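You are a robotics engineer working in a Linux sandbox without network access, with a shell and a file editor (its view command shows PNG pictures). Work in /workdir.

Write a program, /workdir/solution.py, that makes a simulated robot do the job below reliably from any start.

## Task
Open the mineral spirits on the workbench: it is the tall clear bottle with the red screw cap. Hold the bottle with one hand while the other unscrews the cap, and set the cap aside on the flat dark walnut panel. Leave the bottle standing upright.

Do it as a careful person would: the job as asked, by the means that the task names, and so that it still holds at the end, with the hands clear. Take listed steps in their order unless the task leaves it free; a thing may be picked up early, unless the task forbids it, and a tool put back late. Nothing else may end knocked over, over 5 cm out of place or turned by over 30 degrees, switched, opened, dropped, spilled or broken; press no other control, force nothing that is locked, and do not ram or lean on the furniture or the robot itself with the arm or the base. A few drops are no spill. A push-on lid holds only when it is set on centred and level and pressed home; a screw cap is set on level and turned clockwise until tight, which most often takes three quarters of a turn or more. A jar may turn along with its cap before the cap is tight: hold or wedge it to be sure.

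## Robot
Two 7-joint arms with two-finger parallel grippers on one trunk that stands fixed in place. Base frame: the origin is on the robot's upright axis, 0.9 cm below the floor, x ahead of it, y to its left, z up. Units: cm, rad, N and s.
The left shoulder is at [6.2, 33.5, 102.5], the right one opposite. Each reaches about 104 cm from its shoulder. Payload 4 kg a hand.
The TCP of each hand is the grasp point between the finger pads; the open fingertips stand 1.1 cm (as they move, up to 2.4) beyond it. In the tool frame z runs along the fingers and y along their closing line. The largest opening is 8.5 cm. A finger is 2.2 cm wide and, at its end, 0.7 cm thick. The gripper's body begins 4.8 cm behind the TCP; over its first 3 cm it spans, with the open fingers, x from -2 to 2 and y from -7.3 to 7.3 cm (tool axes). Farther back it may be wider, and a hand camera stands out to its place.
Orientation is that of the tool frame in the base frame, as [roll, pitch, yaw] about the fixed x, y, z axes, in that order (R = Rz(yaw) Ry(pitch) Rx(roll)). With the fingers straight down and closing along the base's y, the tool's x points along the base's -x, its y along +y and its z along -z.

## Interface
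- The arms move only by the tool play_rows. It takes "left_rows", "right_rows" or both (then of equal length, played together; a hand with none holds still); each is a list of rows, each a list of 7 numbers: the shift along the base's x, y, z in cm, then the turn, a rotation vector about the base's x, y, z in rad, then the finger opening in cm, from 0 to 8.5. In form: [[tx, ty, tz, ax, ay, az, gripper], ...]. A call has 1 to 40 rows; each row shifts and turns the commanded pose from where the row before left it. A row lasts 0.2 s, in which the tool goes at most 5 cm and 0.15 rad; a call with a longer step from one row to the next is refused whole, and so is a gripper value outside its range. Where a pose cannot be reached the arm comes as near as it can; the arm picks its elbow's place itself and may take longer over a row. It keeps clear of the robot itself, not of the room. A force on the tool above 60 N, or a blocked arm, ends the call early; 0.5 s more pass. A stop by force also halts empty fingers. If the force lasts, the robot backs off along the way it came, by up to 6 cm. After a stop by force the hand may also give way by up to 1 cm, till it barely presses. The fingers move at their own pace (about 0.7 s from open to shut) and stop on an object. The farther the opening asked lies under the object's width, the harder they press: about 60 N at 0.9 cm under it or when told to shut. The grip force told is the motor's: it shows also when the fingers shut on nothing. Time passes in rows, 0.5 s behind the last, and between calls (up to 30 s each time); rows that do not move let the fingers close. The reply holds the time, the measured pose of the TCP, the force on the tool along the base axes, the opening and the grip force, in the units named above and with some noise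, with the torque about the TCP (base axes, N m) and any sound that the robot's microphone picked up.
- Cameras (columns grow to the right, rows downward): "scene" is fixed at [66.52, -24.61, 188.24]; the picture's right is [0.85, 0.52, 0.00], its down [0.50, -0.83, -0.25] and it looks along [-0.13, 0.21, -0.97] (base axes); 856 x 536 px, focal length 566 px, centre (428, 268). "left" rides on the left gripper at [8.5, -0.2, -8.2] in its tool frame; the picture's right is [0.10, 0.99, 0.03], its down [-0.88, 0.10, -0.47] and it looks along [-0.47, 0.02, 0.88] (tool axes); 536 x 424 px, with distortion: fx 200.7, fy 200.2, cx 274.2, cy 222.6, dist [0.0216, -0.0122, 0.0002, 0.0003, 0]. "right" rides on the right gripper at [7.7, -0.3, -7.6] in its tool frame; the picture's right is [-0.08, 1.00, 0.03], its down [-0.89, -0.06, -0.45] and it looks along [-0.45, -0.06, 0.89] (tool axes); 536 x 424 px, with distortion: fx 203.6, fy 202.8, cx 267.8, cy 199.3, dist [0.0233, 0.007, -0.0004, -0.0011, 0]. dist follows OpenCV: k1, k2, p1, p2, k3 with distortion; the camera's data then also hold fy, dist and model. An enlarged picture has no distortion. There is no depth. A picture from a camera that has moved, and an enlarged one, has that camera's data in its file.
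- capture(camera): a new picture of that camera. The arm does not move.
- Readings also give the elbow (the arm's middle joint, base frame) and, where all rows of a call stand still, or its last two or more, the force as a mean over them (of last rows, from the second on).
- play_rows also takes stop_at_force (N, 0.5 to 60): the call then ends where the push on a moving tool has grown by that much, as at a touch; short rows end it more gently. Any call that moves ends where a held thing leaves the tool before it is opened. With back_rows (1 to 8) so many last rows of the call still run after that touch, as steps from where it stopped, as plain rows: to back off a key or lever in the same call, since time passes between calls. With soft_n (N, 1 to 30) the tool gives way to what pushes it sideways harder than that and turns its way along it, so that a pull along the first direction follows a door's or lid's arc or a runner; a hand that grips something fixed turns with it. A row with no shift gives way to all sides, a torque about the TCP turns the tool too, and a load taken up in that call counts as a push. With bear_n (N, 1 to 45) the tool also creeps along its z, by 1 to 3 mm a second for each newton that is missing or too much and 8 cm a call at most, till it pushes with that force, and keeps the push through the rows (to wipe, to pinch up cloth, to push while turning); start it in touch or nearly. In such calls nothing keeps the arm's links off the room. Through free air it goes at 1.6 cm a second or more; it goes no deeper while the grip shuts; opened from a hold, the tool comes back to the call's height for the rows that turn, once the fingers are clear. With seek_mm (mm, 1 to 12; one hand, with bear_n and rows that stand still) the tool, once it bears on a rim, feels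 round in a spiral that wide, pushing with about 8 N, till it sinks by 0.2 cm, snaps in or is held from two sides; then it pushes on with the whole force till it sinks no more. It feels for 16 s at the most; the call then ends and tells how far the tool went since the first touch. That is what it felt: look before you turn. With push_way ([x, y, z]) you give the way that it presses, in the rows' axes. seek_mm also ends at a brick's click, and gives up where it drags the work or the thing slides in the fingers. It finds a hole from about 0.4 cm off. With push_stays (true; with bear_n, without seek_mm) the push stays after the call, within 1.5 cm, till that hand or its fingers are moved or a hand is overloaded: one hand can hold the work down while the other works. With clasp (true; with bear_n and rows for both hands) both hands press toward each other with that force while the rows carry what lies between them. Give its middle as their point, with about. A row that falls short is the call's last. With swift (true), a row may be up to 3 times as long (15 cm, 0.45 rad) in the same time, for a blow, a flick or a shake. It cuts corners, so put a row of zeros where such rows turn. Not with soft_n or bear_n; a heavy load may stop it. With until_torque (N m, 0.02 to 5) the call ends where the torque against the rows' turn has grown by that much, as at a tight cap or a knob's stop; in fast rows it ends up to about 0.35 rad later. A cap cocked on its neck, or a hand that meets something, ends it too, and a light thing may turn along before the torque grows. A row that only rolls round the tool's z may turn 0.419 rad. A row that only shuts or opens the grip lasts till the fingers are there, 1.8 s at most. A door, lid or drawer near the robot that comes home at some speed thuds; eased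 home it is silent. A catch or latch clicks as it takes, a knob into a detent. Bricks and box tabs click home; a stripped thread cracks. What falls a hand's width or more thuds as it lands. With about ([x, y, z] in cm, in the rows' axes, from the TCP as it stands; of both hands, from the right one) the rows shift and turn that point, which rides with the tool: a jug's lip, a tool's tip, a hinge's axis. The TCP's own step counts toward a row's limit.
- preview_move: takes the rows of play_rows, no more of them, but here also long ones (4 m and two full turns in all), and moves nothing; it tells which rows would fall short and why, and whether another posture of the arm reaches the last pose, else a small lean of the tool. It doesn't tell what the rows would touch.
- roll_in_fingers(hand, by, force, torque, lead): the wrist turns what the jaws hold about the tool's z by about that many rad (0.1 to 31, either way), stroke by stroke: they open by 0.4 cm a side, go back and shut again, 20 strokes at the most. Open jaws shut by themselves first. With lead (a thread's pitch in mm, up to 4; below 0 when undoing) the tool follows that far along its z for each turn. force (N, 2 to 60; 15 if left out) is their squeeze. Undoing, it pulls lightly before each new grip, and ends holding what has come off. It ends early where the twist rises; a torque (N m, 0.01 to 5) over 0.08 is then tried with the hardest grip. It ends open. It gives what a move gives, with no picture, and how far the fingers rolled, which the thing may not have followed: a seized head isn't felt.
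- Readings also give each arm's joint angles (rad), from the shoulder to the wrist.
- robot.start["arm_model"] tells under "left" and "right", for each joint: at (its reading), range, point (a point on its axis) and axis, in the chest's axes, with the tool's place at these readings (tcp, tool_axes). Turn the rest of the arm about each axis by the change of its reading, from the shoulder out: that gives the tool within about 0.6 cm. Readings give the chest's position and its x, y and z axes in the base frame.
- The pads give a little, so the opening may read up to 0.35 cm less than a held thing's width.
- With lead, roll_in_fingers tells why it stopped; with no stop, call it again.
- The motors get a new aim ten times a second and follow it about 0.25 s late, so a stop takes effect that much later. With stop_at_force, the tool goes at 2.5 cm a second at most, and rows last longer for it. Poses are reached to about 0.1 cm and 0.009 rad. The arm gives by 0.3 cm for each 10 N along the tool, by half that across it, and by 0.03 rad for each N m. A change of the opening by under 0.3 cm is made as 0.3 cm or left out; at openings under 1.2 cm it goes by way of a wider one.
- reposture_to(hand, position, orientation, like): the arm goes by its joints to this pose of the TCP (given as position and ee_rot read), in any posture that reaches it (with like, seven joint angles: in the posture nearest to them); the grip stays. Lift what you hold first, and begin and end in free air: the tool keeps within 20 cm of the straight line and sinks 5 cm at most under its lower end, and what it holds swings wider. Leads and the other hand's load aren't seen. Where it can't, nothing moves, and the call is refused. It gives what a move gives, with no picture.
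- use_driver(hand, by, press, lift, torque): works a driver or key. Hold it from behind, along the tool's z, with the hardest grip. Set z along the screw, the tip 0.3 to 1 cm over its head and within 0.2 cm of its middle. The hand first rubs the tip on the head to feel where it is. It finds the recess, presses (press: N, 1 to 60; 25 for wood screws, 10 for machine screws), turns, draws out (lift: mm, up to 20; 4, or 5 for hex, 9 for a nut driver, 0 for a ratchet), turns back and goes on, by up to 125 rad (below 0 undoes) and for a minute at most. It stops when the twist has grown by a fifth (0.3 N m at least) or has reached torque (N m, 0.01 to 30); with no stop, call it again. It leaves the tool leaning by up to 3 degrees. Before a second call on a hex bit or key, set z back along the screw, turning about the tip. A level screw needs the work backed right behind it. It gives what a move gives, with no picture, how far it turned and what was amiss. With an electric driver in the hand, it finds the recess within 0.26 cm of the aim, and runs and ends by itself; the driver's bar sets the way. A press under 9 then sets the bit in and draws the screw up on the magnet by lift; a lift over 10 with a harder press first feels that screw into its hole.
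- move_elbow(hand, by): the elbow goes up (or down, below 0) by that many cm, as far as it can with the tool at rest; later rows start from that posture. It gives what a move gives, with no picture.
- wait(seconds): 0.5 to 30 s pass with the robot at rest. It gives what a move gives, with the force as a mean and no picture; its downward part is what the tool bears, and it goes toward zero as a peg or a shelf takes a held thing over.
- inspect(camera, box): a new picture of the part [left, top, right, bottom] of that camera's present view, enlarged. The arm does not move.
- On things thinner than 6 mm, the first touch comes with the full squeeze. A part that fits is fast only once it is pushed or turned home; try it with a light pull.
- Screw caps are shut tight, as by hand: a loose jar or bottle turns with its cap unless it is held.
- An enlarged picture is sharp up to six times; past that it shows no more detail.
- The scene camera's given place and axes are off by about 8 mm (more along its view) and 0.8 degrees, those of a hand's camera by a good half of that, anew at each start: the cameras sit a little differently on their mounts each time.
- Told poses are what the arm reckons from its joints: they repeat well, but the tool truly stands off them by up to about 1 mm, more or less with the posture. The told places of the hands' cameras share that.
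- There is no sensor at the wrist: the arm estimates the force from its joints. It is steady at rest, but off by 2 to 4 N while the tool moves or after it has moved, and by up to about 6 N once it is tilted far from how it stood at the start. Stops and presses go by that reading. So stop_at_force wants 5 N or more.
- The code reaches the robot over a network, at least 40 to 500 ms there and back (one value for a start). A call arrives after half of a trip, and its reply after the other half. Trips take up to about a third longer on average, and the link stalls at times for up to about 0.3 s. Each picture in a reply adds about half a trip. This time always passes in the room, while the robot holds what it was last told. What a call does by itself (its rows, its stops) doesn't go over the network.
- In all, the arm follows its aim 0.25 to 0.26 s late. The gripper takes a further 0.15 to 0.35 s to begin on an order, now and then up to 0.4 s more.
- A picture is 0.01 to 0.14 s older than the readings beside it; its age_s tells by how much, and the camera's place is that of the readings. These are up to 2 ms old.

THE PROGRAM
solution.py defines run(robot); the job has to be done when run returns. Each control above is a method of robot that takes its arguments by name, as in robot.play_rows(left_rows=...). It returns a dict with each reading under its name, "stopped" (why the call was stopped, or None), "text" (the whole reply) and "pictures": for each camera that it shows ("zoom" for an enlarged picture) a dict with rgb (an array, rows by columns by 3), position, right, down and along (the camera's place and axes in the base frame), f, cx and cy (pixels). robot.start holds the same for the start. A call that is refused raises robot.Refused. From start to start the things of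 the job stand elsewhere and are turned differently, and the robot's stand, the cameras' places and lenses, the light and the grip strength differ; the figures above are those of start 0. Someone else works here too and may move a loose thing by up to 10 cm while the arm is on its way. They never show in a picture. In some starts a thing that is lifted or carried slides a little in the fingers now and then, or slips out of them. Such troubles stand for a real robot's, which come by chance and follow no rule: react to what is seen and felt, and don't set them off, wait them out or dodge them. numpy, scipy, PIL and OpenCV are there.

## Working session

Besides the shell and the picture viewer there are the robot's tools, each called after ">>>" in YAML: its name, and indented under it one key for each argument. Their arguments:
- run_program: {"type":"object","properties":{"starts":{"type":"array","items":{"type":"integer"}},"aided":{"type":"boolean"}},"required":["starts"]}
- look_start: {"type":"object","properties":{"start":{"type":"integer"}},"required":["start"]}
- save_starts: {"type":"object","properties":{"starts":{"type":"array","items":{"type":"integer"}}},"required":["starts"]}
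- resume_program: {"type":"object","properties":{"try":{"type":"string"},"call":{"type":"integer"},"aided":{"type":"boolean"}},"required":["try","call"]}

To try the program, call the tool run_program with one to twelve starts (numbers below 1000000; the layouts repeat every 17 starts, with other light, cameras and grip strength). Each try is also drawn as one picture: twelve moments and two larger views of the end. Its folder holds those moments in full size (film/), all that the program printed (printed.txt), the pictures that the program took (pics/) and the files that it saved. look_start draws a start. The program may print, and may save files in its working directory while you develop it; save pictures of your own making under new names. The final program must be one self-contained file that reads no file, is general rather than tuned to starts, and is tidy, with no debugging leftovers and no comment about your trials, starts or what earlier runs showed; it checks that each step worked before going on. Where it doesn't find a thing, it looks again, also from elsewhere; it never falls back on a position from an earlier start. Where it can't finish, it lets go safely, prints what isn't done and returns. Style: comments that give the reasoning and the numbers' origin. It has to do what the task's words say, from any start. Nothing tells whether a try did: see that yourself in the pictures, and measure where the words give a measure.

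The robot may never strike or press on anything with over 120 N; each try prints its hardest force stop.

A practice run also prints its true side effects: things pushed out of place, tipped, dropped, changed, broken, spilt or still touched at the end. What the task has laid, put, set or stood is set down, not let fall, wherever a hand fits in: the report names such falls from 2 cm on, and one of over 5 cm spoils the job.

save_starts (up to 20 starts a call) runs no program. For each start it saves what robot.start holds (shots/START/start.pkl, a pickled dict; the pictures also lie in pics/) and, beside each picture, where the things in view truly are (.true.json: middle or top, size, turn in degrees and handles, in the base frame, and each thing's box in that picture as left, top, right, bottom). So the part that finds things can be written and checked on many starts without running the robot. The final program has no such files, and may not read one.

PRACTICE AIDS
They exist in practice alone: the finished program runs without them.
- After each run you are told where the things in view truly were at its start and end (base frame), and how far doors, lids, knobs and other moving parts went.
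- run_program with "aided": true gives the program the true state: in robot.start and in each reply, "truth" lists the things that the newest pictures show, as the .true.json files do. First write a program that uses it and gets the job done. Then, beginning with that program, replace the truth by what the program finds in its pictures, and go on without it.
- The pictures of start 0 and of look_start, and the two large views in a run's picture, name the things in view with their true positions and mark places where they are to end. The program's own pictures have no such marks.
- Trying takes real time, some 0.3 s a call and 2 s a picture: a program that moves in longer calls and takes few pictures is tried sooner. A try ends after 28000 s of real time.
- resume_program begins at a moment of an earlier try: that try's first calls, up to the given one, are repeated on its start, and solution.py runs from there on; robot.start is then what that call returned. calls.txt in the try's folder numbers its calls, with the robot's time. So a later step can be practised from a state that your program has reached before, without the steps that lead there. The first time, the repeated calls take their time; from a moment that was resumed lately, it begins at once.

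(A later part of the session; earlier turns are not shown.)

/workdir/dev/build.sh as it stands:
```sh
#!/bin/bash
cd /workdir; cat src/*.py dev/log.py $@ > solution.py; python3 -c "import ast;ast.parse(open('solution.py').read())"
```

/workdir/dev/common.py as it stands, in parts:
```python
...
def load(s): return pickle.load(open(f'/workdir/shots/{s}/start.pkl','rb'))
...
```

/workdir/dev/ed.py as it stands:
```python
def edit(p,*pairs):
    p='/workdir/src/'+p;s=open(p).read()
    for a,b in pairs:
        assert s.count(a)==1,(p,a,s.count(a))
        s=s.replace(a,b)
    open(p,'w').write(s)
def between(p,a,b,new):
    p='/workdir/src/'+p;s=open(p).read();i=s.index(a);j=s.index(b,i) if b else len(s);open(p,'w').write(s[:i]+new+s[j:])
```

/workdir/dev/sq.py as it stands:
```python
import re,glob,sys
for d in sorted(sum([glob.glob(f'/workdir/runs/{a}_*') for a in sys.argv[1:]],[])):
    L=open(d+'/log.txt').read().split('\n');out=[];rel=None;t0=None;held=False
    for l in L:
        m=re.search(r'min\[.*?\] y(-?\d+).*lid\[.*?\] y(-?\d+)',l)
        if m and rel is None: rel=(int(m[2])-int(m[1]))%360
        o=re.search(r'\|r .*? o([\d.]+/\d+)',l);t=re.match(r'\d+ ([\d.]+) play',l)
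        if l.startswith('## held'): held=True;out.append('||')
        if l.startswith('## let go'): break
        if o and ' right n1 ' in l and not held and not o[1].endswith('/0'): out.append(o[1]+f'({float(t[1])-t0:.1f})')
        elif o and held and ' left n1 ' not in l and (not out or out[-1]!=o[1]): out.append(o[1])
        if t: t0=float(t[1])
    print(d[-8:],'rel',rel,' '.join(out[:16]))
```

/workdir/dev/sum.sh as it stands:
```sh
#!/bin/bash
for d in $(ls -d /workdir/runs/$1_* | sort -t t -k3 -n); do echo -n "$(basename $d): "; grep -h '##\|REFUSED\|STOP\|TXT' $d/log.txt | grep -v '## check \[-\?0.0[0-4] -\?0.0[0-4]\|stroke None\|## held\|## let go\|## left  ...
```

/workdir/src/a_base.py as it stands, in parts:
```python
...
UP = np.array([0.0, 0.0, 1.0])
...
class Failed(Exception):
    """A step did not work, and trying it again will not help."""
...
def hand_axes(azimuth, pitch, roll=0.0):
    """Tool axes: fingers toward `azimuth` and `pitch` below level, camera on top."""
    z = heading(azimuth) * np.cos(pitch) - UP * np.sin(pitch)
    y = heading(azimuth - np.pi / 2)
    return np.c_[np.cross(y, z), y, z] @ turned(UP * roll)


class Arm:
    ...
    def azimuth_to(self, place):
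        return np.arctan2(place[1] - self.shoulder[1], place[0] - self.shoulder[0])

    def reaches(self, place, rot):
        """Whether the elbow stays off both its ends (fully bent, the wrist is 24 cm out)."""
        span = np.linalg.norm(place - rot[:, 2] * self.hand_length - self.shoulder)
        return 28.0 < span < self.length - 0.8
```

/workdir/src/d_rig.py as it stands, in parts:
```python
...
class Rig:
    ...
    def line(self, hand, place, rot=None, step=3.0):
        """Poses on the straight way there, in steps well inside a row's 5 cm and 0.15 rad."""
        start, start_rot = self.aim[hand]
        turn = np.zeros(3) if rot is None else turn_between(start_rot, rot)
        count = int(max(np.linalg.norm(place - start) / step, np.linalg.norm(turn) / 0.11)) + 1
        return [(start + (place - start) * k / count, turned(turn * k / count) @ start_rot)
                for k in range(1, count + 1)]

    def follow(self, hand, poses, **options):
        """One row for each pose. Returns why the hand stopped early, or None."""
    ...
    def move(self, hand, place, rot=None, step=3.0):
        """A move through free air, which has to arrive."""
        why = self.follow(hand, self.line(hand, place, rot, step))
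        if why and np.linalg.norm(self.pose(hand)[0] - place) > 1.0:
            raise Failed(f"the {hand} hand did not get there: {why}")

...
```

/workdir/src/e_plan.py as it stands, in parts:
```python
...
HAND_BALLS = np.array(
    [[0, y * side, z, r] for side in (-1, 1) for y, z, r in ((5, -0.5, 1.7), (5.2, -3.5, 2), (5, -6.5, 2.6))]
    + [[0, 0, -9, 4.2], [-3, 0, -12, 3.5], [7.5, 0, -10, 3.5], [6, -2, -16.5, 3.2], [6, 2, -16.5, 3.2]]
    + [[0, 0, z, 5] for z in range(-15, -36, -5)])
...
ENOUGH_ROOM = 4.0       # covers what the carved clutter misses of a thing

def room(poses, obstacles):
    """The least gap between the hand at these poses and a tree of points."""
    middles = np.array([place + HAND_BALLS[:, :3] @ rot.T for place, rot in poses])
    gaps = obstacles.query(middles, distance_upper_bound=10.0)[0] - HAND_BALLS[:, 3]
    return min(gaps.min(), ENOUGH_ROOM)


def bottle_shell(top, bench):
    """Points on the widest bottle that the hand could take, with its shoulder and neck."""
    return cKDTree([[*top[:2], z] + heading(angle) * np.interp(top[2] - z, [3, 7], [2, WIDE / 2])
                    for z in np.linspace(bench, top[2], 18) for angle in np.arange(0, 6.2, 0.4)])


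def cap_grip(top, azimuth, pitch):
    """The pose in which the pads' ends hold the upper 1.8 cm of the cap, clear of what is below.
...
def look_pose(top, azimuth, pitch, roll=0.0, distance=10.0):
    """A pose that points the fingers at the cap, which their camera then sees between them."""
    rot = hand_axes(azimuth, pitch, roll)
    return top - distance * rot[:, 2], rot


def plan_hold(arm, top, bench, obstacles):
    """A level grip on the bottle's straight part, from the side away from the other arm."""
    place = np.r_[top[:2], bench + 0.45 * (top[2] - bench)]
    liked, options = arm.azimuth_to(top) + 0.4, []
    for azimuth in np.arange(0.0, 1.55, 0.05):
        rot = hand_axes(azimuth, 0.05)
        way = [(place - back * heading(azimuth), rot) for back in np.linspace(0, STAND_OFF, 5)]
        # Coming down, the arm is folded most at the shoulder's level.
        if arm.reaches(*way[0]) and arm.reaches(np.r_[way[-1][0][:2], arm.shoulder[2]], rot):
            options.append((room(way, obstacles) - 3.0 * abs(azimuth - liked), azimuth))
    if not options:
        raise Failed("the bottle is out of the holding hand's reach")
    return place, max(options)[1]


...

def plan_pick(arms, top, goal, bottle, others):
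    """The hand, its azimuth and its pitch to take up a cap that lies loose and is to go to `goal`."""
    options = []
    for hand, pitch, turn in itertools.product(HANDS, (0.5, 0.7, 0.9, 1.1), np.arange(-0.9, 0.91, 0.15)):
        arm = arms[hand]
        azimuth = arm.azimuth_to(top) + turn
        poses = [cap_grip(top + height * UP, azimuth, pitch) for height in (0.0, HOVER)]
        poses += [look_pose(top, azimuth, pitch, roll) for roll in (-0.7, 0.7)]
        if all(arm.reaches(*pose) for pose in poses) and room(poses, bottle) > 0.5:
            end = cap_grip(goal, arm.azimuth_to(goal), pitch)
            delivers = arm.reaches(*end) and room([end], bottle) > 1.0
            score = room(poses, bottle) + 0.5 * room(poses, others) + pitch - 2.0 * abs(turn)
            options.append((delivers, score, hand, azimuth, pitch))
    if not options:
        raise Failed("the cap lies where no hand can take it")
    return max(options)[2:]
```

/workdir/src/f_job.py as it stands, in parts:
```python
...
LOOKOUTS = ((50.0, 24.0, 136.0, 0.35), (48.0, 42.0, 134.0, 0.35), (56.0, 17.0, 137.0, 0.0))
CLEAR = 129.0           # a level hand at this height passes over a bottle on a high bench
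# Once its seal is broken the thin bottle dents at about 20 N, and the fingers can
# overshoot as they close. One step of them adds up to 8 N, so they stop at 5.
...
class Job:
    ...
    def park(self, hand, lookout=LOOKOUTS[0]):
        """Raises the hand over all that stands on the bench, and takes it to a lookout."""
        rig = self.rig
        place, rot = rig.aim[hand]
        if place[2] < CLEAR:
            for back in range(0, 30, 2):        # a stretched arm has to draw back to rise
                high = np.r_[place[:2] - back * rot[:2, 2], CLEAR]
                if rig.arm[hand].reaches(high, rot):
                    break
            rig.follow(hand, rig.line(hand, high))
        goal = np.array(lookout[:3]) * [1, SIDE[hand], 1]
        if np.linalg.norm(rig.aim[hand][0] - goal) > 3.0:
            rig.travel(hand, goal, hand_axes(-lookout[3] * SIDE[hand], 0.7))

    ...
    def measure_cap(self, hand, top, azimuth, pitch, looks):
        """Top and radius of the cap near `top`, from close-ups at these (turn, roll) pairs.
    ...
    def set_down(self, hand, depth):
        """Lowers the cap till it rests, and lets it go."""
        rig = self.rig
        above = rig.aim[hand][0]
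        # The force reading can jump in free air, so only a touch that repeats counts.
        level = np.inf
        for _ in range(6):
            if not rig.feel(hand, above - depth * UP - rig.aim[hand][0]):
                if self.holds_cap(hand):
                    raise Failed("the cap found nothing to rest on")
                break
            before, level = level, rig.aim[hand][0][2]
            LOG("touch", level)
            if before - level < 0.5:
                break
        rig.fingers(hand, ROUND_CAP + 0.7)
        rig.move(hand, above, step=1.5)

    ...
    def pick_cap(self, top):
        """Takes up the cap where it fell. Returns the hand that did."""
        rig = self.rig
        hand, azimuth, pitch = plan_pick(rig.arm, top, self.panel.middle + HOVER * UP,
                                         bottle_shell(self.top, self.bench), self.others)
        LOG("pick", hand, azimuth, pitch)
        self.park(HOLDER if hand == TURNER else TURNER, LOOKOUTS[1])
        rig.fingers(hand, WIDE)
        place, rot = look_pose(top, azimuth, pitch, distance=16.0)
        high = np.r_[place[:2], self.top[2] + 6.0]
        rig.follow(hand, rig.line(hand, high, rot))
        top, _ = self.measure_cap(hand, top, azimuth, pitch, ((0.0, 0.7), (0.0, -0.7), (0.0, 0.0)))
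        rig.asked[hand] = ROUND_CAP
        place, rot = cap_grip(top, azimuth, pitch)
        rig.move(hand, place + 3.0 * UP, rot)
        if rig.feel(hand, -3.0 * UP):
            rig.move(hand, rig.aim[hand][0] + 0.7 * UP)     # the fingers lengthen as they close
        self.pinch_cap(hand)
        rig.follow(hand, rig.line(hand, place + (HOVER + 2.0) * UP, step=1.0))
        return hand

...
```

```bash
cd /workdir && python3 - <<'E'
import sys;sys.path.insert(0,'dev');from ed import *
import re
p='e_plan.py'
between(p,'def room','def bottle_shell','''def room(arm, poses, obstacles):
    """The least gap between hand or forearm at these poses and a tree of points."""
    hand = np.array([place + HAND_BALLS[:, :3] @ rot.T for place, rot in poses])
    wrist = hand[:, -2:-1]
    forearm = wrist + (arm.shoulder - wrist) * np.c_[0.1:0.55:0.1]      # at its lowest: stretched
    gaps = obstacles.query(np.hstack([hand, forearm]), distance_upper_bound=10.0)[0]
    return min((gaps - np.r_[HAND_BALLS[:, 3], [5.0] * 5]).min(), ENOUGH_ROOM)


''')
s=open('src/'+p).read();s=re.sub(r'(?<!def )room\(','room(arm, ',s);open('src/'+p,'w').write(s)
between(p,'def plan_pick',None,'''def plan_pick(arms, top, goal, bottle, others):
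    """The hand, its azimuth and its pitch to take up a loose cap that is to go to `goal`.

    A flatter hand reaches farther; below a pitch of 0.36 its underside meets the bench.
    """
    options = []
    for (hand, arm), pitch, turn in itertools.product(arms.items(), (0.36, 0.5, 0.7, 0.9, 1.1),
                                                      np.arange(-0.9, 0.91, 0.15)):
        azimuth = arm.azimuth_to(top) + turn
        grips = [cap_grip(top + height * UP, azimuth, pitch) for height in (0.0, 3.0)]
        poses = grips + [look_pose(top, azimuth, max(pitch, 0.6), roll) for roll in (-0.7, 0.7)]
        if all(arm.reaches(*pose) for pose in grips) and room(arm, poses, bottle) > 0.5:
            end = goal, hand_axes(arm.azimuth_to(goal), max(pitch, 0.5))
            delivers = arm.reaches(*end) and room(arm, [end], bottle) > 1.0
            score = room(arm, poses, bottle) + 0.5 * room(arm, poses, others) + pitch - 2.0 * abs(turn)
            options.append((delivers, score, hand, azimuth, pitch))
    if not options:
        raise Failed("the cap lies where no hand can take it")
    return max(options)[2:]
''')
edit('f_job.py',('''        place, rot = look_pose(top, azimuth, pitch, distance=16.0)
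        high = np.r_[place[:2], self.top[2] + 6.0]
        rig.follow(hand, rig.line(hand, high, rot))
        top, _ = self.measure_cap(hand, top, azimuth, pitch, ((0.0, 0.7), (0.0, -0.7), (0.0, 0.0)))
''','''        steep = max(pitch, 0.6)     # for looking, so that the rolled fingers clear the bench
        rig.move(hand, *above(rig.arm[hand], *look_pose(top, azimuth, steep, distance=16.0)))
        top, _ = self.measure_cap(hand, top, azimuth, steep, ((0.0, 0.7), (0.0, -0.7), (0.0, 0.0)))
'''),
('''        place, rot = rig.aim[hand]
        if place[2] < CLEAR:
            for back in range(0, 30, 2):        # a stretched arm has to draw back to rise
                high = np.r_[place[:2] - back * rot[:2, 2], CLEAR]
                if rig.arm[hand].reaches(high, rot):
                    break
            rig.follow(hand, rig.line(hand, high))
''','''        if rig.aim[hand][0][2] < CLEAR:
            rig.follow(hand, rig.line(hand, *above(rig.arm[hand], *rig.aim[hand])))
'''),
('''CLEAR = 129.0           # a level hand at this height passes over a bottle on a high bench
''',''),
("        above = rig.aim[hand][0]\n","        hover = rig.aim[hand][0]\n"),("above - depth","hover - depth"),("rig.move(hand, above, step","rig.move(hand, hover, step"))
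edit(p,('def plan_hold(','''def above(arm, place, rot):
    """The pose at the clear height over this one; a stretched arm has to draw back for it."""
    for back in range(0, 60, 2):
        high = np.r_[place[:2] - back * rot[:2, 2], CLEAR]
        if arm.reaches(high, rot):
            break
    return high, rot


def plan_hold('''),('HOVER = ','''CLEAR = 129.0           # a level hand at this height passes over a bottle on a high bench
HOVER = '''))
E
sed -i "s/| grep -v '## check/| grep -v '^[13] [0-9.]* play\\\\|## check/" dev/sum.sh; dev/build.sh
```

```text
(no output)
```

>>> run_program:
  starts: [105,118,109,111,112,113,2]
  aided: true

```text
start 105: the program ran to its end; ended at 207 s after 102 calls; force stops 0; side effects: none; picture: runs/033_start105/film.png
truly, at the start (base frame, cm): mineral spirits middle [90.2, 5.6, 103.5], turned -86.0 degrees; walnut back panel middle [76.7, -30.2, 92.0], turned -139.0 degrees; vice screw bar middle [53.6, 26.4, 95.8], turned to -0.0 degrees (shut 0.0, open 200.0); vice jaw middle [61.3, 26.8, 98.3], slid to -0.0 (shut 0.0, open 8.2)
truly, at the end (base frame, cm): mineral spirits middle [90.2, 5.5, 103.5], turned -86.0 degrees; walnut back panel middle [76.7, -30.2, 92.0], turned -139.0 degrees; vice jaw middle [61.3, 26.8, 98.3], slid to -0.0 (shut 0.0, open 8.2); vice screw bar middle [53.6, 26.4, 95.8], turned to -0.0 degrees (shut 0.0, open 200.0)
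truly, parts that move: vice screw bar turns from 0 (shut) to 200 (open) degrees: -0 at the start, -0 to -0 on the way, -0 at the end; vice jaw slides from 0 (shut) to 82 (open) mm: -0 at the start, -0 to -0 on the way, -0 at the end; water spray bottle trigger turns from 0 (shut) to 20 (open) degrees: -0 at the start, -0 to -0 on the way, -0 at the end; left workbench drawer slides from 0 (shut) to 395 (open) mm: 0 at the start, 0 to 0 on the way, 0 at the end; right workbench drawer slides from 0 (shut) to 395 (open) mm: 0 at the start, 0 to 0 on the way, 0 at the end
Done: the bottle is open and its cap lies on the walnut panel.

start 118: the program ran to its end; ended at 194 s after 104 calls; force stops 0; side effects: none; picture: runs/033_start118/film.png
truly, at the start (base frame, cm): mineral spirits middle [89.0, 1.3, 104.6], turned 94.0 degrees; walnut back panel middle [75.5, -25.4, 92.9], turned -113.0 degrees; vice screw bar middle [59.5, 23.0, 96.7], turned to -0.0 degrees (shut 0.0, open 200.0); vice jaw middle [67.3, 22.6, 99.2], slid to -0.0 (shut 0.0, open 8.4)
truly, at the end (base frame, cm): mineral spirits middle [89.1, 1.5, 104.6], turned 92.0 degrees; walnut back panel middle [75.5, -25.4, 92.9], turned -113.0 degrees; vice screw bar middle [59.5, 23.0, 96.7], turned to -0.0 degrees (shut 0.0, open 200.0); vice jaw middle [67.3, 22.6, 99.2], slid to -0.0 (shut 0.0, open 8.4)
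truly, parts that move: vice screw bar turns from 0 (shut) to 200 (open) degrees: -0 at the start, -0 to -0 on the way, -0 at the end; vice jaw slides from 0 (shut) to 84 (open) mm: -0 at the start, -0 to -0 on the way, -0 at the end; water spray bottle trigger turns from 0 (shut) to 20 (open) degrees: -0 at the start, -0 to -0 on the way, -0 at the end; left workbench drawer slides from 0 (shut) to 404 (open) mm: 0 at the start, 0 to 0 on the way, 0 at the end
Done: the bottle is open and its cap lies on the walnut panel.

start 109: the program ran to its end; ended at 179 s after 102 calls; force stops 0; side effects: none; picture: runs/033_start109/film.png
truly, at the start (base frame, cm): mineral spirits middle [88.6, 0.0, 97.4], turned -5.0 degrees; walnut back panel middle [77.2, -30.5, 86.6], turned 34.0 degrees; vice screw bar middle [57.0, 23.7, 90.1], turned to -0.0 degrees (shut 0.0, open 200.0); vice jaw middle [64.3, 23.5, 92.4], slid to -0.0 (shut 0.0, open 7.7)
truly, at the end (base frame, cm): mineral spirits middle [88.8, -0.1, 97.4], turned -5.0 degrees; walnut back panel middle [77.3, -30.6, 86.6], turned 34.0 degrees
truly, parts that move: vice screw bar turns from 0 (shut) to 200 (open) degrees: -0 at the start, -0 to -0 on the way, -0 at the end; vice jaw slides from 0 (shut) to 77 (open) mm: -0 at the start, -0 to -0 on the way, -0 at the end; water spray bottle trigger turns from 0 (shut) to 20 (open) degrees: -0 at the start, -0 to -0 on the way, -0 at the end; left workbench drawer slides from 0 (shut) to 371 (open) mm: 0 at the start, 0 to 0 on the way, 0 at the end
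Done: the bottle is open and its cap lies on the walnut panel.

start 111: the program ran to its end; ended at 179 s after 104 calls; force stops 0; side effects: none; picture: runs/033_start111/film.png
truly, at the start (base frame, cm): mineral spirits middle [64.1, 6.0, 92.8], turned -62.0 degrees; walnut back panel middle [71.3, -17.9, 82.4], turned 79.0 degrees; lid middle [64.1, 6.0, 103.4], turned -8.0 degrees; vice screw bar middle [55.6, 21.7, 85.9], turned to 0.0 degrees (shut 0.0, open 200.0)
truly, at the end (base frame, cm): mineral spirits middle [64.2, 6.0, 92.8], turned -63.0 degrees; walnut back panel middle [71.3, -17.9, 82.4], turned 79.0 degrees
truly, parts that move: vice screw bar turns from 0 (shut) to 200 (open) degrees: 0 at the start, 0 to 0 on the way, 0 at the end; vice jaw slides from 0 (shut) to 74 (open) mm: 0 at the start, 0 to 0 on the way, 0 at the end; water spray bottle trigger turns from 0 (shut) to 20 (open) degrees: -0 at the start, -0 to -0 on the way, -0 at the end; left workbench drawer slides from 0 (shut) to 357 (open) mm: 0 at the start, 0 to 0 on the way, 0 at the end
Done: the bottle is open and its cap lies on the walnut panel.

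start 112: the program ran to its end; ended at 174 s after 106 calls; force stops 0; side effects: none; picture: runs/033_start112/film.png
truly, at the start (base frame, cm): mineral spirits middle [84.3, 10.6, 93.3], turned -170.0 degrees; walnut back panel middle [71.8, -19.2, 82.8], turned 17.0 degrees; vice screw bar middle [51.1, 27.9, 86.2], turned to 0.0 degrees (shut 0.0, open 200.0); vice jaw middle [58.0, 28.6, 88.5], slid to 0.0 (shut 0.0, open 7.5)
truly, at the end (base frame, cm): mineral spirits middle [84.1, 10.6, 93.3], turned -160.0 degrees; walnut back panel middle [71.9, -19.2, 82.8], turned 17.0 degrees
truly, parts that move: vice screw bar turns from 0 (shut) to 200 (open) degrees: 0 at the start, 0 to 0 on the way, 0 at the end; vice jaw slides from 0 (shut) to 75 (open) mm: 0 at the start, 0 to 0 on the way, 0 at the end; water spray bottle trigger turns from 0 (shut) to 20 (open) degrees: -0 at the start, -0 to -0 on the way, -0 at the end; left workbench drawer slides from 0 (shut) to 361 (open) mm: 0 at the start, 0 to 0 on the way, 0 at the end; right workbench drawer slides from 0 (shut) to 361 (open) mm: 0 at the start, 0 to 0 on the way, 0 at the end
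Done: the bottle is open and its cap lies on the walnut panel.

start 113: the program ran to its end; ended at 215 s after 124 calls; force stops 0; side effects: none; picture: runs/033_start113/film.png
truly, at the start (base frame, cm): mineral spirits middle [96.0, -1.4, 102.0], turned 144.0 degrees; walnut back panel middle [75.4, -5.4, 90.5], turned 8.0 degrees; vice screw bar middle [54.4, 27.4, 94.2], turned to -0.0 degrees (shut 0.0, open 200.0); vice jaw middle [62.0, 27.5, 96.7], slid to -0.0 (shut 0.0, open 8.2)
truly, at the end (base frame, cm): mineral spirits middle [93.9, -3.1, 102.0], turned -178.0 degrees; walnut back panel middle [75.4, -5.4, 90.5], turned 8.0 degrees; vice jaw middle [62.0, 27.5, 96.7], slid to -0.0 (shut 0.0, open 8.2); vice screw bar middle [54.4, 27.4, 94.2], turned to -0.0 degrees (shut 0.0, open 200.0)
truly, parts that move: vice screw bar turns from 0 (shut) to 200 (open) degrees: -0 at the start, -0 to -0 on the way, -0 at the end; vice jaw slides from 0 (shut) to 82 (open) mm: -0 at the start, -0 to -0 on the way, -0 at the end; water spray bottle trigger turns from 0 (shut) to 20 (open) degrees: -0 at the start, -0 to -0 on the way, -0 at the end; left workbench drawer slides from 0 (shut) to 395 (open) mm: 0 at the start, 0 to 0 on the way, 0 at the end
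The bottle turned with its cap: holding it harder.
The bottle turned with its cap: holding it harder.
Done: the bottle is open and its cap lies on the walnut panel.

start 2: the program ran to its end; ended at 169 s after 100 calls; force stops 0; side effects: none; picture: runs/033_start2/film.png
truly, at the start (base frame, cm): mineral spirits middle [95.2, 10.5, 105.3], turned -84.0 degrees; walnut back panel middle [74.8, -17.9, 93.4], turned 10.0 degrees; vice screw bar middle [53.1, 31.9, 97.3], turned to 0.0 degrees (shut 0.0, open 200.0); vice jaw middle [61.0, 32.2, 99.9], slid to 0.0 (shut 0.0, open 8.5)
truly, at the end (base frame, cm): mineral spirits middle [95.3, 10.5, 105.3], turned -96.0 degrees; walnut back panel middle [74.8, -17.9, 93.4], turned 10.0 degrees; vice jaw middle [61.0, 32.2, 99.9], slid to 0.0 (shut 0.0, open 8.5); vice screw bar middle [53.1, 31.9, 97.3], turned to 0.0 degrees (shut 0.0, open 200.0)
truly, parts that move: vice screw bar turns from 0 (shut) to 200 (open) degrees: 0 at the start, 0 to 0 on the way, 0 at the end; vice jaw slides from 0 (shut) to 85 (open) mm: 0 at the start, 0 to 0 on the way, 0 at the end; water spray bottle trigger turns from 0 (shut) to 20 (open) degrees: -0 at the start, -0 to -0 on the way, -0 at the end; left workbench drawer slides from 0 (shut) to 408 (open) mm: 0 at the start, 0 to 0 on the way, 0 at the end
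Done: the bottle is open and its cap lies on the walnut panel.
```

```bash
cd /workdir && dev/sum.sh 033 | sed 's/alike //g; s/panel [^;]*;//g'; python3 dev/sq.py 033; cat > dev/lg.sh <<'E'
#!/bin/bash
# lg.sh RUNDIR FROM TO
awk -v a=$2 -v b=$3 '$1+0==a{p=1} $1+0>b{p=0} p' /workdir/runs/$1/log.txt | grep -v " capt \| insp " | sed -E 's/ q\[[^]]*\]//; s/ Tz-?[0-9.]+//g; s/play //; s/stopped in //' | cut -c1-${4:-200}
E
chmod +x dev/lg.sh; dev/lg.sh 033_start113 26 108
```

```text
033_start2: survey [94.88 10.71 117.94] 92.44 [];fit [94.99 10.34 118.55] [0.34 -0.31 0.48] 1.66 0.02;check [0.04 0.08 0.00] 0.01;plan 0.35 -0.70 0.20;0.94;0.90;0.91;0.92;0.93;0.92;1.00;touch 97.35;touch 97.35;loose [[74.60 -16.30 97.60]];edge -8.00;Done: the bottle is open and its cap lies on the walnut panel.

033_start105: survey [90.75 5.54 116.41] 91.41 [];fit [90.22 5.53 116.39] [-0.16 -0.04 -0.03] 1.69 0.02;check [0.02 0.05 0.00] 0.02;plan 0.50 -0.76 0.14;0.97;0.98;0.98;0.98;0.98;0.98;0.99;touch 95.56;touch 95.57;loose [[78.08 -30.45 96.07]];edge -8.00;Done: the bottle is open and its cap lies on the walnut panel.

033_start109: survey [88.58 0.10 108.46] 83.96 [];fit [88.59 0.00 109.46] [0.26 -0.13 1.14] 1.54 0.02;check [0.17 -0.02 0.00] 0.01;plan 0.60 -0.83 0.07;0.98;0.95;0.98;0.98;0.98;0.99;1.00;touch 90.15;touch 90.14;loose [[78.44 -32.03 88.34]];edge -7.78;Done: the bottle is open and its cap lies on the walnut panel.

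033_start111: survey [64.64 6.29 104.87] 82.37 [];fit [64.34 6.08 104.40] [-0.13 -0.11 -0.29] 1.47 0.05;check [0.12 0.00 0.00] 0.01;plan 0.60 -0.88 0.02;0.97;0.98;0.97;0.95;0.98;0.96;0.95;touch 85.63;touch 85.65;loose [[71.87 -17.42 86.19]];edge -6.96;Done: the bottle is open and its cap lies on the walnut panel.

033_start112: survey [84.72 11.14 105.15] 82.65 [];fit [84.26 10.64 105.03] [-0.25 -0.22 -0.33] 1.58 0.02;check [-0.13 0.12 0.00] 0.01;plan 0.60 -0.73 0.17;0.98;0.98;0.98;0.96;0.97;0.98;1.00;touch 85.91;touch 85.91;loose [[72.74 -18.42 86.41]];edge -6.85;Done: the bottle is open and its cap lies on the walnut panel.

033_start113: survey [96.92 -1.52 113.41] 87.41 [];fit [96.01 -1.33 114.84] [0.04 0.20 0.91] 1.57 0.02;check [0.04 0.07 0.00] 0.01;plan 0.25 -0.76 0.04;0.99;0.99;0.98;0.99;0.99;77 130.6 play left STOP stopped in row 9 (right hand): the held thing left the tool; the commanded pose is now the measured one;0.32;80 134.3 play left TXT left hand out of reach, approached as far as the arm can: row 1 (row 1: the arm is stretched; short by 0.0 ;0.66;0.95;0.95;0.98;touch 94.24;touch 94.23;loose [[77.89 -4.06 92.49]];edge -6.48;The bottle turned with its cap: holding it harder.
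Done: the bottle is open and its cap lies on the walnut panel.

033_start118: survey [88.89 1.31 117.49] 92.49 [];fit [88.99 1.30 117.81] [0.15 -0.01 0.30] 1.70 0.04;38 77.8 play right STOP stopped in row 1 (right hand): the held thing left the tool; the commanded pose is now the measured one;39 79.0 play right STOP stopped in row 1 (right hand): the held thing left the tool; the commanded pose is now the measured one;41 82.8 play right STOP stopped in row 1 (right hand): the held thing left the tool; the commanded pose is now the measured one;check [0.14 0.26 0.00] 0.01;plan 0.45 -0.81 0.09;0.98;0.98;0.96;0.99;0.95;0.99;1.00;touch 96.66;touch 96.65;loose [[74.32 -24.20 96.47]];edge -8.25;Done: the bottle is open and its cap lies on the walnut panel.

start105 rel 0 7.28/3(3.6) 7.08/6(4.3) || 7.08/7 7.08/6 7.08/7 7.12/7 7.08/7 7.12/7 7.08/7 7.08/6 7.08/7 8.52/0
start109 rel 35 7.24/1(3.1) 6.89/8(3.1) || 6.89/7 6.83/7 6.89/8 6.89/7 6.89/8 6.83/7 8.52/0
start111 rel 54 6.73/6(2.8) || 6.73/6 6.73/7 6.73/6 6.73/7 6.73/5 6.73/6 8.48/0
start112 rel 46 7.24/1(2.8) 7.00/1(2.9) 6.77/4(3.4) 6.56/8(2.8) || 6.56/8 6.53/8 6.53/7 6.53/8 6.53/7 6.48/7 6.53/8 6.48/7 6.48/6 6.44/7 6.44/6
start113 rel 69 7.29/3(3.0) 6.98/9(3.1) || 6.98/9 6.98/8 6.98/9 6.98/8 6.98/9 7.06/10 6.98/8 6.79/16 6.75/14 6.79/16 6.75/14 6.79/15 6.75/14
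start118 rel 64 7.92/1(3.3) 7.59/3(3.1) 7.36/3(3.7) 7.52/4(1.2) 7.03/7(3.8) 7.00/5(0.9) || 7.00/5 7.00/4 7.00/5 7.00/6 7.00/5 8.48/0
3_start2 rel 30 7.55/2(3.0) 7.28/7(2.8) || 7.28/7 7.31/10 7.28/8 7.28/7 7.28/8 7.28/7 8.53/0
26 51.3 right n2 p[89.13 -7.80 99.72] |l F[4 -1 0] o8.50/0 |r F[3 3 0] o8.50/0 min[96.0 -1.4 102.0] y144 t0 lid[96.0 -1.4 113.7] y-147 t0
## check [-0.00 0.01 0.00] 0.01
28 52.7 right n2 p[91.29 -5.81 99.82] |l F[4 -1 0] o8.50/0 |r F[2 3 0] o8.50/0 min[96.0 -1.4 102.0] y144 t0 lid[96.0 -1.4 113.7] y-147 t0
## check [-0.01 -0.00 0.00] 0.01
30 55.8 right n10 p[96.05 -1.36 99.75] |l F[4 -1 0] o8.50/0 |r F[2 2 0] o8.50/0 min[96.0 -1.4 102.0] y144 t0 lid[96.0 -1.4 113.7] y-147 t0
## check [-0.01 -0.00 0.00] 0.01
32 57.5 right n1 p[96.05 -1.37 99.75] |l F[4 -1 0] o8.50/0 |r F[3 3 0] o8.23/0 min[96.0 -1.4 102.0] y144 t0 lid[96.0 -1.4 113.7] y-147 t0
33 59.3 wait None min[96.0 -1.4 102.0] y144 t0 lid[96.0 -1.4 113.7] y-147 t0
34 60.7 right n1 p[96.05 -1.37 99.76] |l F[4 -1 0] o8.50/0 |r F[2 3 0] o7.92/0 min[96.0 -1.4 102.0] y144 t0 lid[96.0 -1.4 113.7] y-147 t0
35 62.4 wait None min[96.0 -1.4 102.0] y144 t0 lid[96.0 -1.4 113.7] y-147 t0
36 63.8 right n1 p[96.05 -1.37 99.76] |l F[4 -1 0] o8.50/0 |r F[2 2 -1] o7.53/0 min[96.0 -1.4 102.0] y144 t0 lid[96.0 -1.4 113.7] y-147 t0
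37 65.5 wait None min[96.0 -1.4 102.0] y144 t0 lid[96.0 -1.4 113.7] y-147 t0
38 66.8 right n1 p[96.06 -1.39 99.78] |l F[4 -1 0] o8.50/0 |r F[2 2 0] o7.29/3 min[96.0 -1.4 102.0] y144 t0 lid[96.0 -1.4 113.7] y-147 t0
39 68.6 wait None min[96.0 -1.4 102.0] y144 t0 lid[96.0 -1.4 113.7] y-147 t0
40 69.9 right n1 p[96.02 -1.38 99.83] |l F[4 -1 0] o8.50/0 |r F[2 2 1] o6.98/9 min[96.0 -1.3 102.0] y144 t0 lid[96.0 -1.3 113.7] y-147 t0
41 71.6 wait None min[96.0 -1.4 102.0] y144 t0 lid[96.0 -1.3 113.7] y-147 t0
## check [0.04 0.07 0.00] 0.01
## held 0.75
## plan 0.25 -0.76 0.04
43 73.7 left n5 p[94.96 -0.18 118.77] |l F[5 -1 2] o5.85/0 |r F[0 3 0] o6.98/9 min[96.0 -1.4 102.0] y144 t0 lid[96.0 -1.4 113.7] y-147 t0
44 75.4 left n5 p[94.99 -0.19 114.54] |l F[6 -1 0] o5.85/0 |r F[0 3 0] o6.98/9 min[96.0 -1.4 102.0] y144 t0 lid[96.0 -1.4 113.7] y-147 t0
45 77.1 left n1 p[94.96 -0.23 114.57] |l F[5 -1 0] o3.51/81 |r F[0 3 0] o6.98/9 min[96.0 -1.4 102.0] y144 t0 lid[96.0 -1.4 113.7] y-146 t0
47 80.2 left n9 p[94.59 -1.36 114.69] |l F[4 -2 0] o3.51/81 |r F[2 3 -1] o6.98/9 min[96.1 -1.4 102.0] y144 t0 lid[96.1 -1.4 113.8] y-100 t0
## alike 0.99
49 82.0 left n1 p[94.57 -1.35 114.69] |l F[4 -2 0] o5.89/0 |r F[1 2 -1] o6.98/8 min[96.0 -1.4 102.0] y144 t0 lid[96.1 -1.3 113.8] y-100 t0
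50 84.9 left n8 p[94.96 -0.21 114.72] |l F[6 -1 0] o5.89/0 |r F[2 2 0] o6.98/9 min[96.0 -1.4 102.0] y144 t0 lid[96.1 -1.4 113.8] y-100 t0
51 86.4 left n1 p[94.96 -0.23 114.69] |l F[6 -1 1] o3.51/81 |r F[2 2 0] o6.98/9 min[96.0 -1.4 102.0] y144 t0 lid[96.1 -1.4 113.8] y-100 t0
53 89.6 left n9 p[94.53 -1.33 114.81] |l F[4 -2 0] o3.51/80 |r F[1 3 -1] o6.98/8 min[96.0 -1.4 102.0] y145 t0 lid[96.1 -1.3 113.9] y-54 t0
## alike 0.99
55 91.2 left n1 p[94.53 -1.33 114.81] |l F[4 -2 0] o5.77/0 |r F[1 3 -1] o6.98/9 min[96.0 -1.4 102.0] y145 t0 lid[96.0 -1.3 113.9] y-54 t0
56 93.9 left n8 p[94.88 -0.28 114.81] |l F[6 0 1] o5.77/0 |r F[0 2 -1] o6.98/8 min[96.0 -1.4 102.0] y145 t0 lid[96.0 -1.4 113.8] y-54 t0
57 95.8 left n1 p[94.92 -0.29 114.72] |l F[6 1 1] o3.51/81 |r F[0 3 -1] o6.98/9 min[96.0 -1.4 102.0] y145 t0 lid[96.0 -1.4 113.8] y-54 t0
59 98.9 left n9 p[94.49 -1.33 114.84] |l F[5 0 -1] o3.51/81 |r F[1 2 0] o6.98/9 min[96.0 -1.4 102.0] y145 t0 lid[96.0 -1.3 113.9] y-8 t0
## alike 0.98
61 101.1 left n1 p[94.47 -1.38 114.85] |l F[4 -1 -1] o5.81/0 |r F[1 2 0] o6.98/9 min[96.0 -1.4 102.0] y145 t0 lid[96.0 -1.3 113.9] y-8 t0
62 103.9 left n8 p[94.89 -0.24 114.80] |l F[6 0 0] o5.81/0 |r F[0 1 0] o6.98/9 min[96.0 -1.4 102.0] y145 t0 lid[96.0 -1.4 113.9] y-8 t0
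63 105.6 left n1 p[94.91 -0.25 114.82] |l F[6 1 0] o3.51/81 |r F[1 2 0] o6.98/9 min[96.0 -1.4 102.0] y145 t0 lid[96.0 -1.4 113.9] y-8 t0
65 108.7 left n9 p[94.47 -1.36 114.93] |l F[5 -3 1] o3.51/81 |r F[2 4 0] o6.98/9 min[96.0 -1.4 102.0] y145 t0 lid[96.0 -1.4 114.0] y38 t0
## alike 0.99
67 110.3 left n1 p[94.47 -1.32 114.94] |l F[5 -2 1] o5.81/0 |r F[2 3 0] o6.98/8 min[96.0 -1.4 102.0] y145 t0 lid[96.0 -1.4 114.0] y38 t0
68 113.7 left n8 p[94.88 -0.28 114.91] |l F[4 0 1] o5.81/0 |r F[2 3 -1] o6.98/9 min[96.0 -1.4 102.0] y145 t0 lid[96.0 -1.4 114.0] y38 t0
69 116.2 left n1 p[94.91 -0.23 114.80] |l F[4 1 -1] o3.51/81 |r F[3 3 -1] o6.98/9 min[96.1 -1.4 102.0] y145 t0 lid[96.1 -1.4 114.0] y38 t0
71 120.0 left n9 p[94.48 -1.36 114.85] |l F[3 -3 0] o3.47/81 |r F[3 4 0] o6.98/8 min[96.1 -1.4 102.0] y145 t0 lid[96.1 -1.4 114.0] y84 t0
## alike 0.99
73 122.6 left n1 p[94.39 -1.44 115.01] |l F[3 -4 1] o5.77/0 |r F[3 4 -1] o6.98/9 min[96.0 -1.4 102.0] y145 t0 lid[96.0 -1.4 114.0] y84 t0
74 125.4 left n8 p[94.81 -0.22 115.09] |l F[5 -2 0] o5.77/0 |r F[2 3 -1] o6.98/9 min[96.0 -1.4 102.0] y145 t0 lid[96.0 -1.4 114.0] y84 t0
75 127.1 left n1 p[94.82 -0.22 115.02] |l F[6 0 1] o3.51/81 |r F[1 3 -1] o6.98/8 min[96.0 -1.4 102.0] y145 t0 lid[96.0 -1.4 114.0] y83 t0
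77 130.6 left n9 p[93.93 -2.03 115.18] |l F[3 -1 1] o3.51/81 |r F[2 2 1] o7.06/10 min[95.1 -2.2 102.0] y-175 t2 lid[95.5 -2.1 114.1] y126 t2 STOP row 9 (right hand): the held thing left the tool; the 
78 131.7 left n1 p[94.06 -2.09 115.17] |l F[-5 -4 2] o3.51/81 |r F[11 4 1] o6.98/9 min[95.3 -2.2 102.0] y-174 t2 lid[95.7 -2.2 114.1] y127 t2
## alike 0.32
80 134.3 left n1 p[93.99 -2.14 115.19] |l F[3 -2 1] o5.77/0 |r F[1 3 0] o6.98/10 min[95.2 -2.2 102.0] y-175 t2 lid[95.6 -2.1 114.0] y126 t2 TXT left hand out of reach, approached as far as the arm can
81 135.2 left n1 p[94.95 -0.75 114.83] |l F[3 -4 2] o5.81/2 |r F[4 5 -1] o6.98/8 min[95.3 -2.1 102.1] y-175 t2 lid[95.7 -1.9 114.1] y126 t2
82 137.9 left n8 p[95.34 0.45 114.40] |l F[4 -3 -1] o5.81/1 |r F[4 7 -1] o6.98/8 min[95.3 -2.0 102.1] y-176 t3 lid[95.9 -1.8 114.0] y48 t3
83 139.2 right n1 p[95.93 -1.46 99.87] |l F[4 -2 -2] o5.77/0 |r F[4 7 -1] o6.79/16 min[95.4 -2.1 102.1] y-176 t3 lid[96.0 -1.8 114.0] y45 t3
84 140.9 wait None min[95.4 -2.1 102.1] y-176 t3 lid[96.0 -1.8 114.0] y45 t3
85 142.6 left n1 p[95.28 0.39 114.83] |l F[2 -2 1] o3.63/81 |r F[6 8 1] o6.79/15 min[95.6 -2.0 102.2] y-177 t7 lid[96.8 -1.3 114.0] y50 t7
87 145.7 left n9 p[94.88 -0.66 114.95] |l F[0 -5 0] o3.59/80 |r F[6 7 1] o6.75/14 min[95.6 -1.8 102.2] y-178 t9 lid[97.1 -0.7 114.1] y98 t9
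## alike 0.66
89 147.8 left n1 p[94.87 -0.66 115.00] |l F[3 -2 0] o5.85/0 |r F[2 4 3] o6.79/15 min[95.5 -2.0 102.2] y-178 t8 lid[96.9 -1.1 114.1] y99 t8
90 150.6 left n8 p[95.41 0.58 114.59] |l F[6 0 1] o5.85/0 |r F[1 3 3] o6.79/16 min[95.5 -2.0 102.2] y-178 t8 lid[96.9 -1.1 114.1] y99 t8
91 152.4 left n1 p[95.38 0.58 114.63] |l F[5 0 1] o3.71/81 |r F[2 3 3] o6.79/15 min[95.5 -2.0 102.2] y-178 t8 lid[96.9 -1.1 114.1] y99 t8
93 155.4 left n9 p[94.91 -0.68 114.81] |l F[2 -4 1] o3.71/81 |r F[7 7 2] o6.75/14 min[95.6 -1.9 102.2] y-179 t9 lid[97.1 -0.7 114.2] y145 t9
## alike 0.95
95 157.4 left n1 p[94.97 -0.58 114.71] |l F[4 -2 0] o5.81/0 |r F[3 4 3] o6.75/15 min[95.5 -2.0 102.2] y-178 t9 lid[97.0 -1.0 114.1] y150 t9
96 160.2 left n8 p[95.37 0.60 114.67] |l F[6 0 1] o5.81/0 |r F[0 3 3] o6.79/15 min[95.5 -2.1 102.2] y-178 t8 lid[96.9 -1.1 114.1] y150 t8
97 161.9 left n1 p[95.35 0.59 114.72] |l F[6 0 1] o3.67/81 |r F[0 3 3] o6.79/15 min[95.5 -2.1 102.2] y-178 t8 lid[97.0 -1.1 114.1] y150 t8
99 165.0 left n9 p[94.85 -0.68 114.86] |l F[2 -4 1] o3.67/80 |r F[4 6 4] o6.75/14 min[95.6 -1.9 102.2] y-179 t9 lid[97.1 -0.7 114.2] y-165 t8
## alike 0.95
101 166.8 left n1 p[94.92 -0.58 114.77] |l F[4 -3 0] o5.81/0 |r F[2 4 3] o6.75/15 min[95.5 -2.0 102.2] y-179 t9 lid[97.0 -1.0 114.1] y-160 t9
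102 168.7 left n4 p[96.49 -0.55 114.94] |l F[6 -1 1] o5.81/0 |r F[2 4 4] o6.79/15 min[95.5 -2.0 102.2] y-179 t9 lid[97.0 -1.0 114.1] y-160 t9
103 170.2 left n1 p[96.47 -0.58 114.99] |l F[5 -2 1] o3.67/20 |r F[1 4 4] o6.75/15 min[95.5 -2.0 102.2] y-179 t9 lid[97.0 -0.9 114.1] y-157 t9
105 174.7 left n17 p[96.44 -0.53 119.06] |l F[5 -1 0] o3.67/20 |r F[1 4 3] o6.75/14 min[95.5 -2.0 102.2] y-179 t9 lid[97.0 -0.8 118.2] y-157 t9
## alike 0.98
107 176.3 right n1 p[95.85 -1.73 99.86] |l F[5 -1 0] o3.67/20 |r F[-1 2 3] o8.50/0 min[95.3 -2.2 102.2] y-178 t8 lid[97.0 -0.8 118.2] y-157 t9
108 180.2 right n16 p[86.59 -10.18 99.79] |l F[5 -1 0] o3.67/19 |r F[2 3 0] o8.50/0 min[93.9 -3.1 102.0] y-178 t0 lid[97.0 -0.8 118.1] y-157 t9
## let go
```

```bash
cd /workdir && for s in 113 112 2; do echo == $s; sed -n '/## plan/,/## let go/p' runs/033_start$s/log.txt | grep -E "left n([4-9]|1[0-9])" | sed -E 's/\|l.*(min)/\1/; s/play left //; s/lid\[[^]]*\]//' | cut -c1-150 | head -17; done; grep "^80 " runs/033_start113/log.txt | sed 's/.*TXT//'; python3 - <<'E'
import pickle,numpy as np
S=pickle.load(open('/workdir/shots/0/start.pkl','rb'));print(S['arm_model']['left']['range'])
E
```

```text
== 113
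43 73.7 n5 p[94.96 -0.18 118.77] q[0.1 1.1 -0.7 0.3 -0.2 0.6 0.9] min[96.0 -1.4 102.0] y144 t0  y-147 t0
44 75.4 n5 p[94.99 -0.19 114.54] q[0.0 1.1 -0.8 0.5 -0.3 0.5 1.0] min[96.0 -1.4 102.0] y144 t0  y-147 t0
47 80.2 n9 p[94.59 -1.36 114.69] q[0.8 1.2 1.1 0.5 -0.2 0.5 -0.7] min[96.1 -1.4 102.0] y144 t0  y-100 t0
50 84.9 n8 p[94.96 -0.21 114.72] q[0.0 1.2 -0.9 0.5 -0.1 0.5 0.9] min[96.0 -1.4 102.0] y144 t0  y-100 t0
53 89.6 n9 p[94.53 -1.33 114.81] q[0.7 1.1 1.0 0.5 -0.2 0.5 -0.8] min[96.0 -1.4 102.0] y145 t0  y-54 t0
56 93.9 n8 p[94.88 -0.28 114.81] q[0.0 1.2 -0.8 0.5 -0.1 0.5 0.9] min[96.0 -1.4 102.0] y145 t0  y-54 t0
59 98.9 n9 p[94.49 -1.33 114.84] q[0.8 1.2 1.1 0.5 -0.2 0.5 -0.7] min[96.0 -1.4 102.0] y145 t0  y-8 t0
62 103.9 n8 p[94.89 -0.24 114.80] q[0.0 1.2 -0.9 0.5 -0.1 0.5 0.9] min[96.0 -1.4 102.0] y145 t0  y-8 t0
65 108.7 n9 p[94.47 -1.36 114.93] q[0.8 1.1 1.0 0.5 -0.1 0.5 -0.8] min[96.0 -1.4 102.0] y145 t0  y38 t0
68 113.7 n8 p[94.88 -0.28 114.91] q[0.0 1.2 -0.8 0.5 -0.1 0.5 0.9] min[96.0 -1.4 102.0] y145 t0  y38 t0
71 120.0 n9 p[94.48 -1.36 114.85] q[0.8 1.1 1.0 0.5 -0.2 0.5 -0.8] min[96.1 -1.4 102.0] y145 t0  y84 t0
74 125.4 n8 p[94.81 -0.22 115.09] q[0.0 1.2 -0.9 0.5 -0.1 0.5 0.9] min[96.0 -1.4 102.0] y145 t0  y84 t0
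77 130.6 n9 p[93.93 -2.03 115.18] q[0.7 1.1 0.9 0.6 -0.2 0.5 -0.7] min[95.1 -2.2 102.0] y-175 t2  y126 t2 STOP stopped in row 9 (right hand): the held
82 137.9 n8 p[95.34 0.45 114.40] q[0.0 1.2 -0.9 0.4 0.0 0.5 0.9] min[95.3 -2.0 102.1] y-176 t3  y48 t3
87 145.7 n9 p[94.88 -0.66 114.95] q[0.7 1.1 0.9 0.5 -0.0 0.5 -0.8] min[95.6 -1.8 102.2] y-178 t9  y98 t9
90 150.6 n8 p[95.41 0.58 114.59] q[0.0 1.2 -1.0 0.4 0.1 0.5 0.8] min[95.5 -2.0 102.2] y-178 t8  y99 t8
93 155.4 n9 p[94.91 -0.68 114.81] q[0.7 1.1 0.9 0.5 -0.0 0.5 -0.8] min[95.6 -1.9 102.2] y-179 t9  y145 t9
== 112
47 76.7 n5 p[83.48 11.35 109.30] q[-0.2 0.8 -0.7 1.1 -0.0 0.5 0.7] min[84.2 10.7 93.3] y-168 t0  y-122 t0
48 78.2 n5 p[83.48 11.33 105.28] q[-0.3 0.9 -0.7 1.1 -0.0 0.4 0.7] min[84.2 10.7 93.3] y-168 t0  y-122 t0
51 82.3 n10 p[83.24 10.57 105.38] q[0.9 0.9 0.9 1.2 -0.1 0.5 -0.6] min[84.2 10.7 93.3] y-168 t0  y-71 t0
54 86.2 n9 p[83.45 11.29 105.39] q[-0.2 0.9 -0.7 1.1 -0.0 0.4 0.7] min[84.2 10.7 93.3] y-168 t0  y-71 t0
57 90.1 n10 p[83.23 10.59 105.45] q[0.9 0.9 0.8 1.2 -0.1 0.5 -0.6] min[84.2 10.7 93.3] y-167 t0  y-19 t0
60 94.2 n9 p[83.44 11.28 105.47] q[-0.2 0.9 -0.7 1.1 -0.0 0.4 0.7] min[84.2 10.7 93.3] y-167 t0  y-19 t0
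63 98.3 n10 p[83.15 10.55 105.56] q[0.9 0.9 0.9 1.2 -0.1 0.5 -0.6] min[84.1 10.7 93.3] y-165 t0  y33 t0
66 102.2 n9 p[83.33 11.20 105.59] q[-0.2 0.9 -0.7 1.1 -0.0 0.4 0.7] min[84.2 10.7 93.3] y-165 t0  y33 t0
69 106.3 n10 p[83.16 10.53 105.66] q[0.9 0.9 0.9 1.2 -0.1 0.5 -0.6] min[84.1 10.7 93.3] y-163 t0  y85 t0
72 110.2 n9 p[83.33 11.22 105.74] q[-0.2 0.9 -0.7 1.1 -0.0 0.5 0.7] min[84.1 10.7 93.3] y-163 t0  y85 t0
75 114.2 n10 p[83.10 10.46 105.77] q[0.9 0.9 0.9 1.2 -0.1 0.5 -0.6] min[84.1 10.6 93.3] y-162 t0  y137 t0
78 118.0 n9 p[83.31 11.14 105.75] q[-0.2 0.9 -0.7 1.1 -0.1 0.5 0.7] min[84.1 10.6 93.3] y-162 t0  y137 t0
81 122.1 n10 p[83.08 10.42 105.80] q[0.9 0.9 0.9 1.2 -0.2 0.5 -0.6] min[84.1 10.6 93.3] y-161 t0  y-172 t1
84 126.0 n5 p[83.98 10.55 105.44] q[0.3 0.7 0.1 1.3 -0.1 0.2 0.1] min[84.1 10.6 93.3] y-160 t0  y-171 t0
87 132.8 n17 p[83.97 10.57 109.64] q[0.3 0.6 0.1 1.2 -0.1 0.3 0.1] min[84.1 10.6 93.3] y-160 t0  y-171 t0
== 2
41 72.3 n5 p[93.86 11.27 122.71] q[-0.0 1.0 -0.6 0.3 -0.3 0.8 0.8] min[95.2 10.6 105.3] y-85 t0  y-55 t0
42 73.9 n5 p[93.86 11.31 118.52] q[-0.1 1.0 -0.6 0.5 -0.3 0.7 0.9] min[95.2 10.6 105.3] y-85 t0  y-55 t0
45 78.3 n10 p[93.56 10.12 118.62] q[0.7 1.0 0.9 0.6 -0.1 0.7 -0.7] min[95.2 10.6 105.3] y-85 t0  y-4 t0
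48 82.2 n9 p[93.78 11.31 118.63] q[-0.1 1.0 -0.6 0.5 -0.3 0.7 0.9] min[95.2 10.6 105.3] y-85 t0  y-4 t0
51 86.4 n10 p[93.51 10.10 118.71] q[0.7 1.0 1.0 0.6 -0.1 0.7 -0.7] min[95.2 10.6 105.3] y-85 t0  y47 t0
54 90.6 n9 p[93.82 11.29 118.67] q[-0.1 1.0 -0.6 0.5 -0.3 0.7 0.9] min[95.2 10.6 105.3] y-85 t0  y46 t0
57 95.0 n10 p[93.50 10.16 118.81] q[0.7 1.0 1.0 0.6 -0.1 0.7 -0.7] min[95.1 10.6 105.3] y-85 t0  y97 t0
60 99.1 n9 p[93.70 11.31 118.73] q[-0.1 1.0 -0.6 0.5 -0.3 0.7 0.9] min[95.2 10.6 105.3] y-85 t0  y96 t0
63 103.5 n10 p[93.41 10.18 118.93] q[0.7 1.0 1.0 0.6 -0.2 0.7 -0.7] min[95.2 10.6 105.3] y-86 t0  y145 t0
66 107.5 n9 p[93.73 11.30 118.92] q[-0.1 1.0 -0.6 0.5 -0.3 0.7 0.9] min[95.2 10.6 105.3] y-86 t0  y144 t0
69 111.8 n10 p[93.41 10.17 119.04] q[0.7 1.0 1.0 0.6 -0.2 0.7 -0.7] min[95.2 10.6 105.3] y-86 t0  y-165 t0
72 116.0 n9 p[93.71 11.34 118.94] q[-0.1 1.0 -0.6 0.5 -0.3 0.7 0.9] min[95.2 10.6 105.3] y-86 t0  y-160 t0
75 120.4 n10 p[93.38 10.13 119.14] q[0.7 1.0 1.0 0.6 -0.2 0.7 -0.7] min[95.2 10.6 105.3] y-86 t0  y-110 t0
78 123.6 n5 p[94.68 10.49 119.08] q[0.3 0.8 0.2 0.8 -0.3 0.3 0.2] min[95.2 10.6 105.3] y-86 t0  y-110 t0
81 129.5 n17 p[94.66 10.49 123.10] q[0.3 0.8 0.2 0.7 -0.3 0.4 0.1] min[95.2 10.6 105.3] y-86 t0  y-110 t0
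 left hand out of reach, approached as far as the arm can: row 1 (row 1: the arm is stretched; short by 0.0 cm and 0.052 rad)
[[-3.05433, 3.05433], [-2.19911, 2.19911], [-3.05433, 3.05433], [0.03491, 2.53073], [-3.05433, 3.05433], [-2.04204, 2.04204], [-3.05433, 3.05433]]
```

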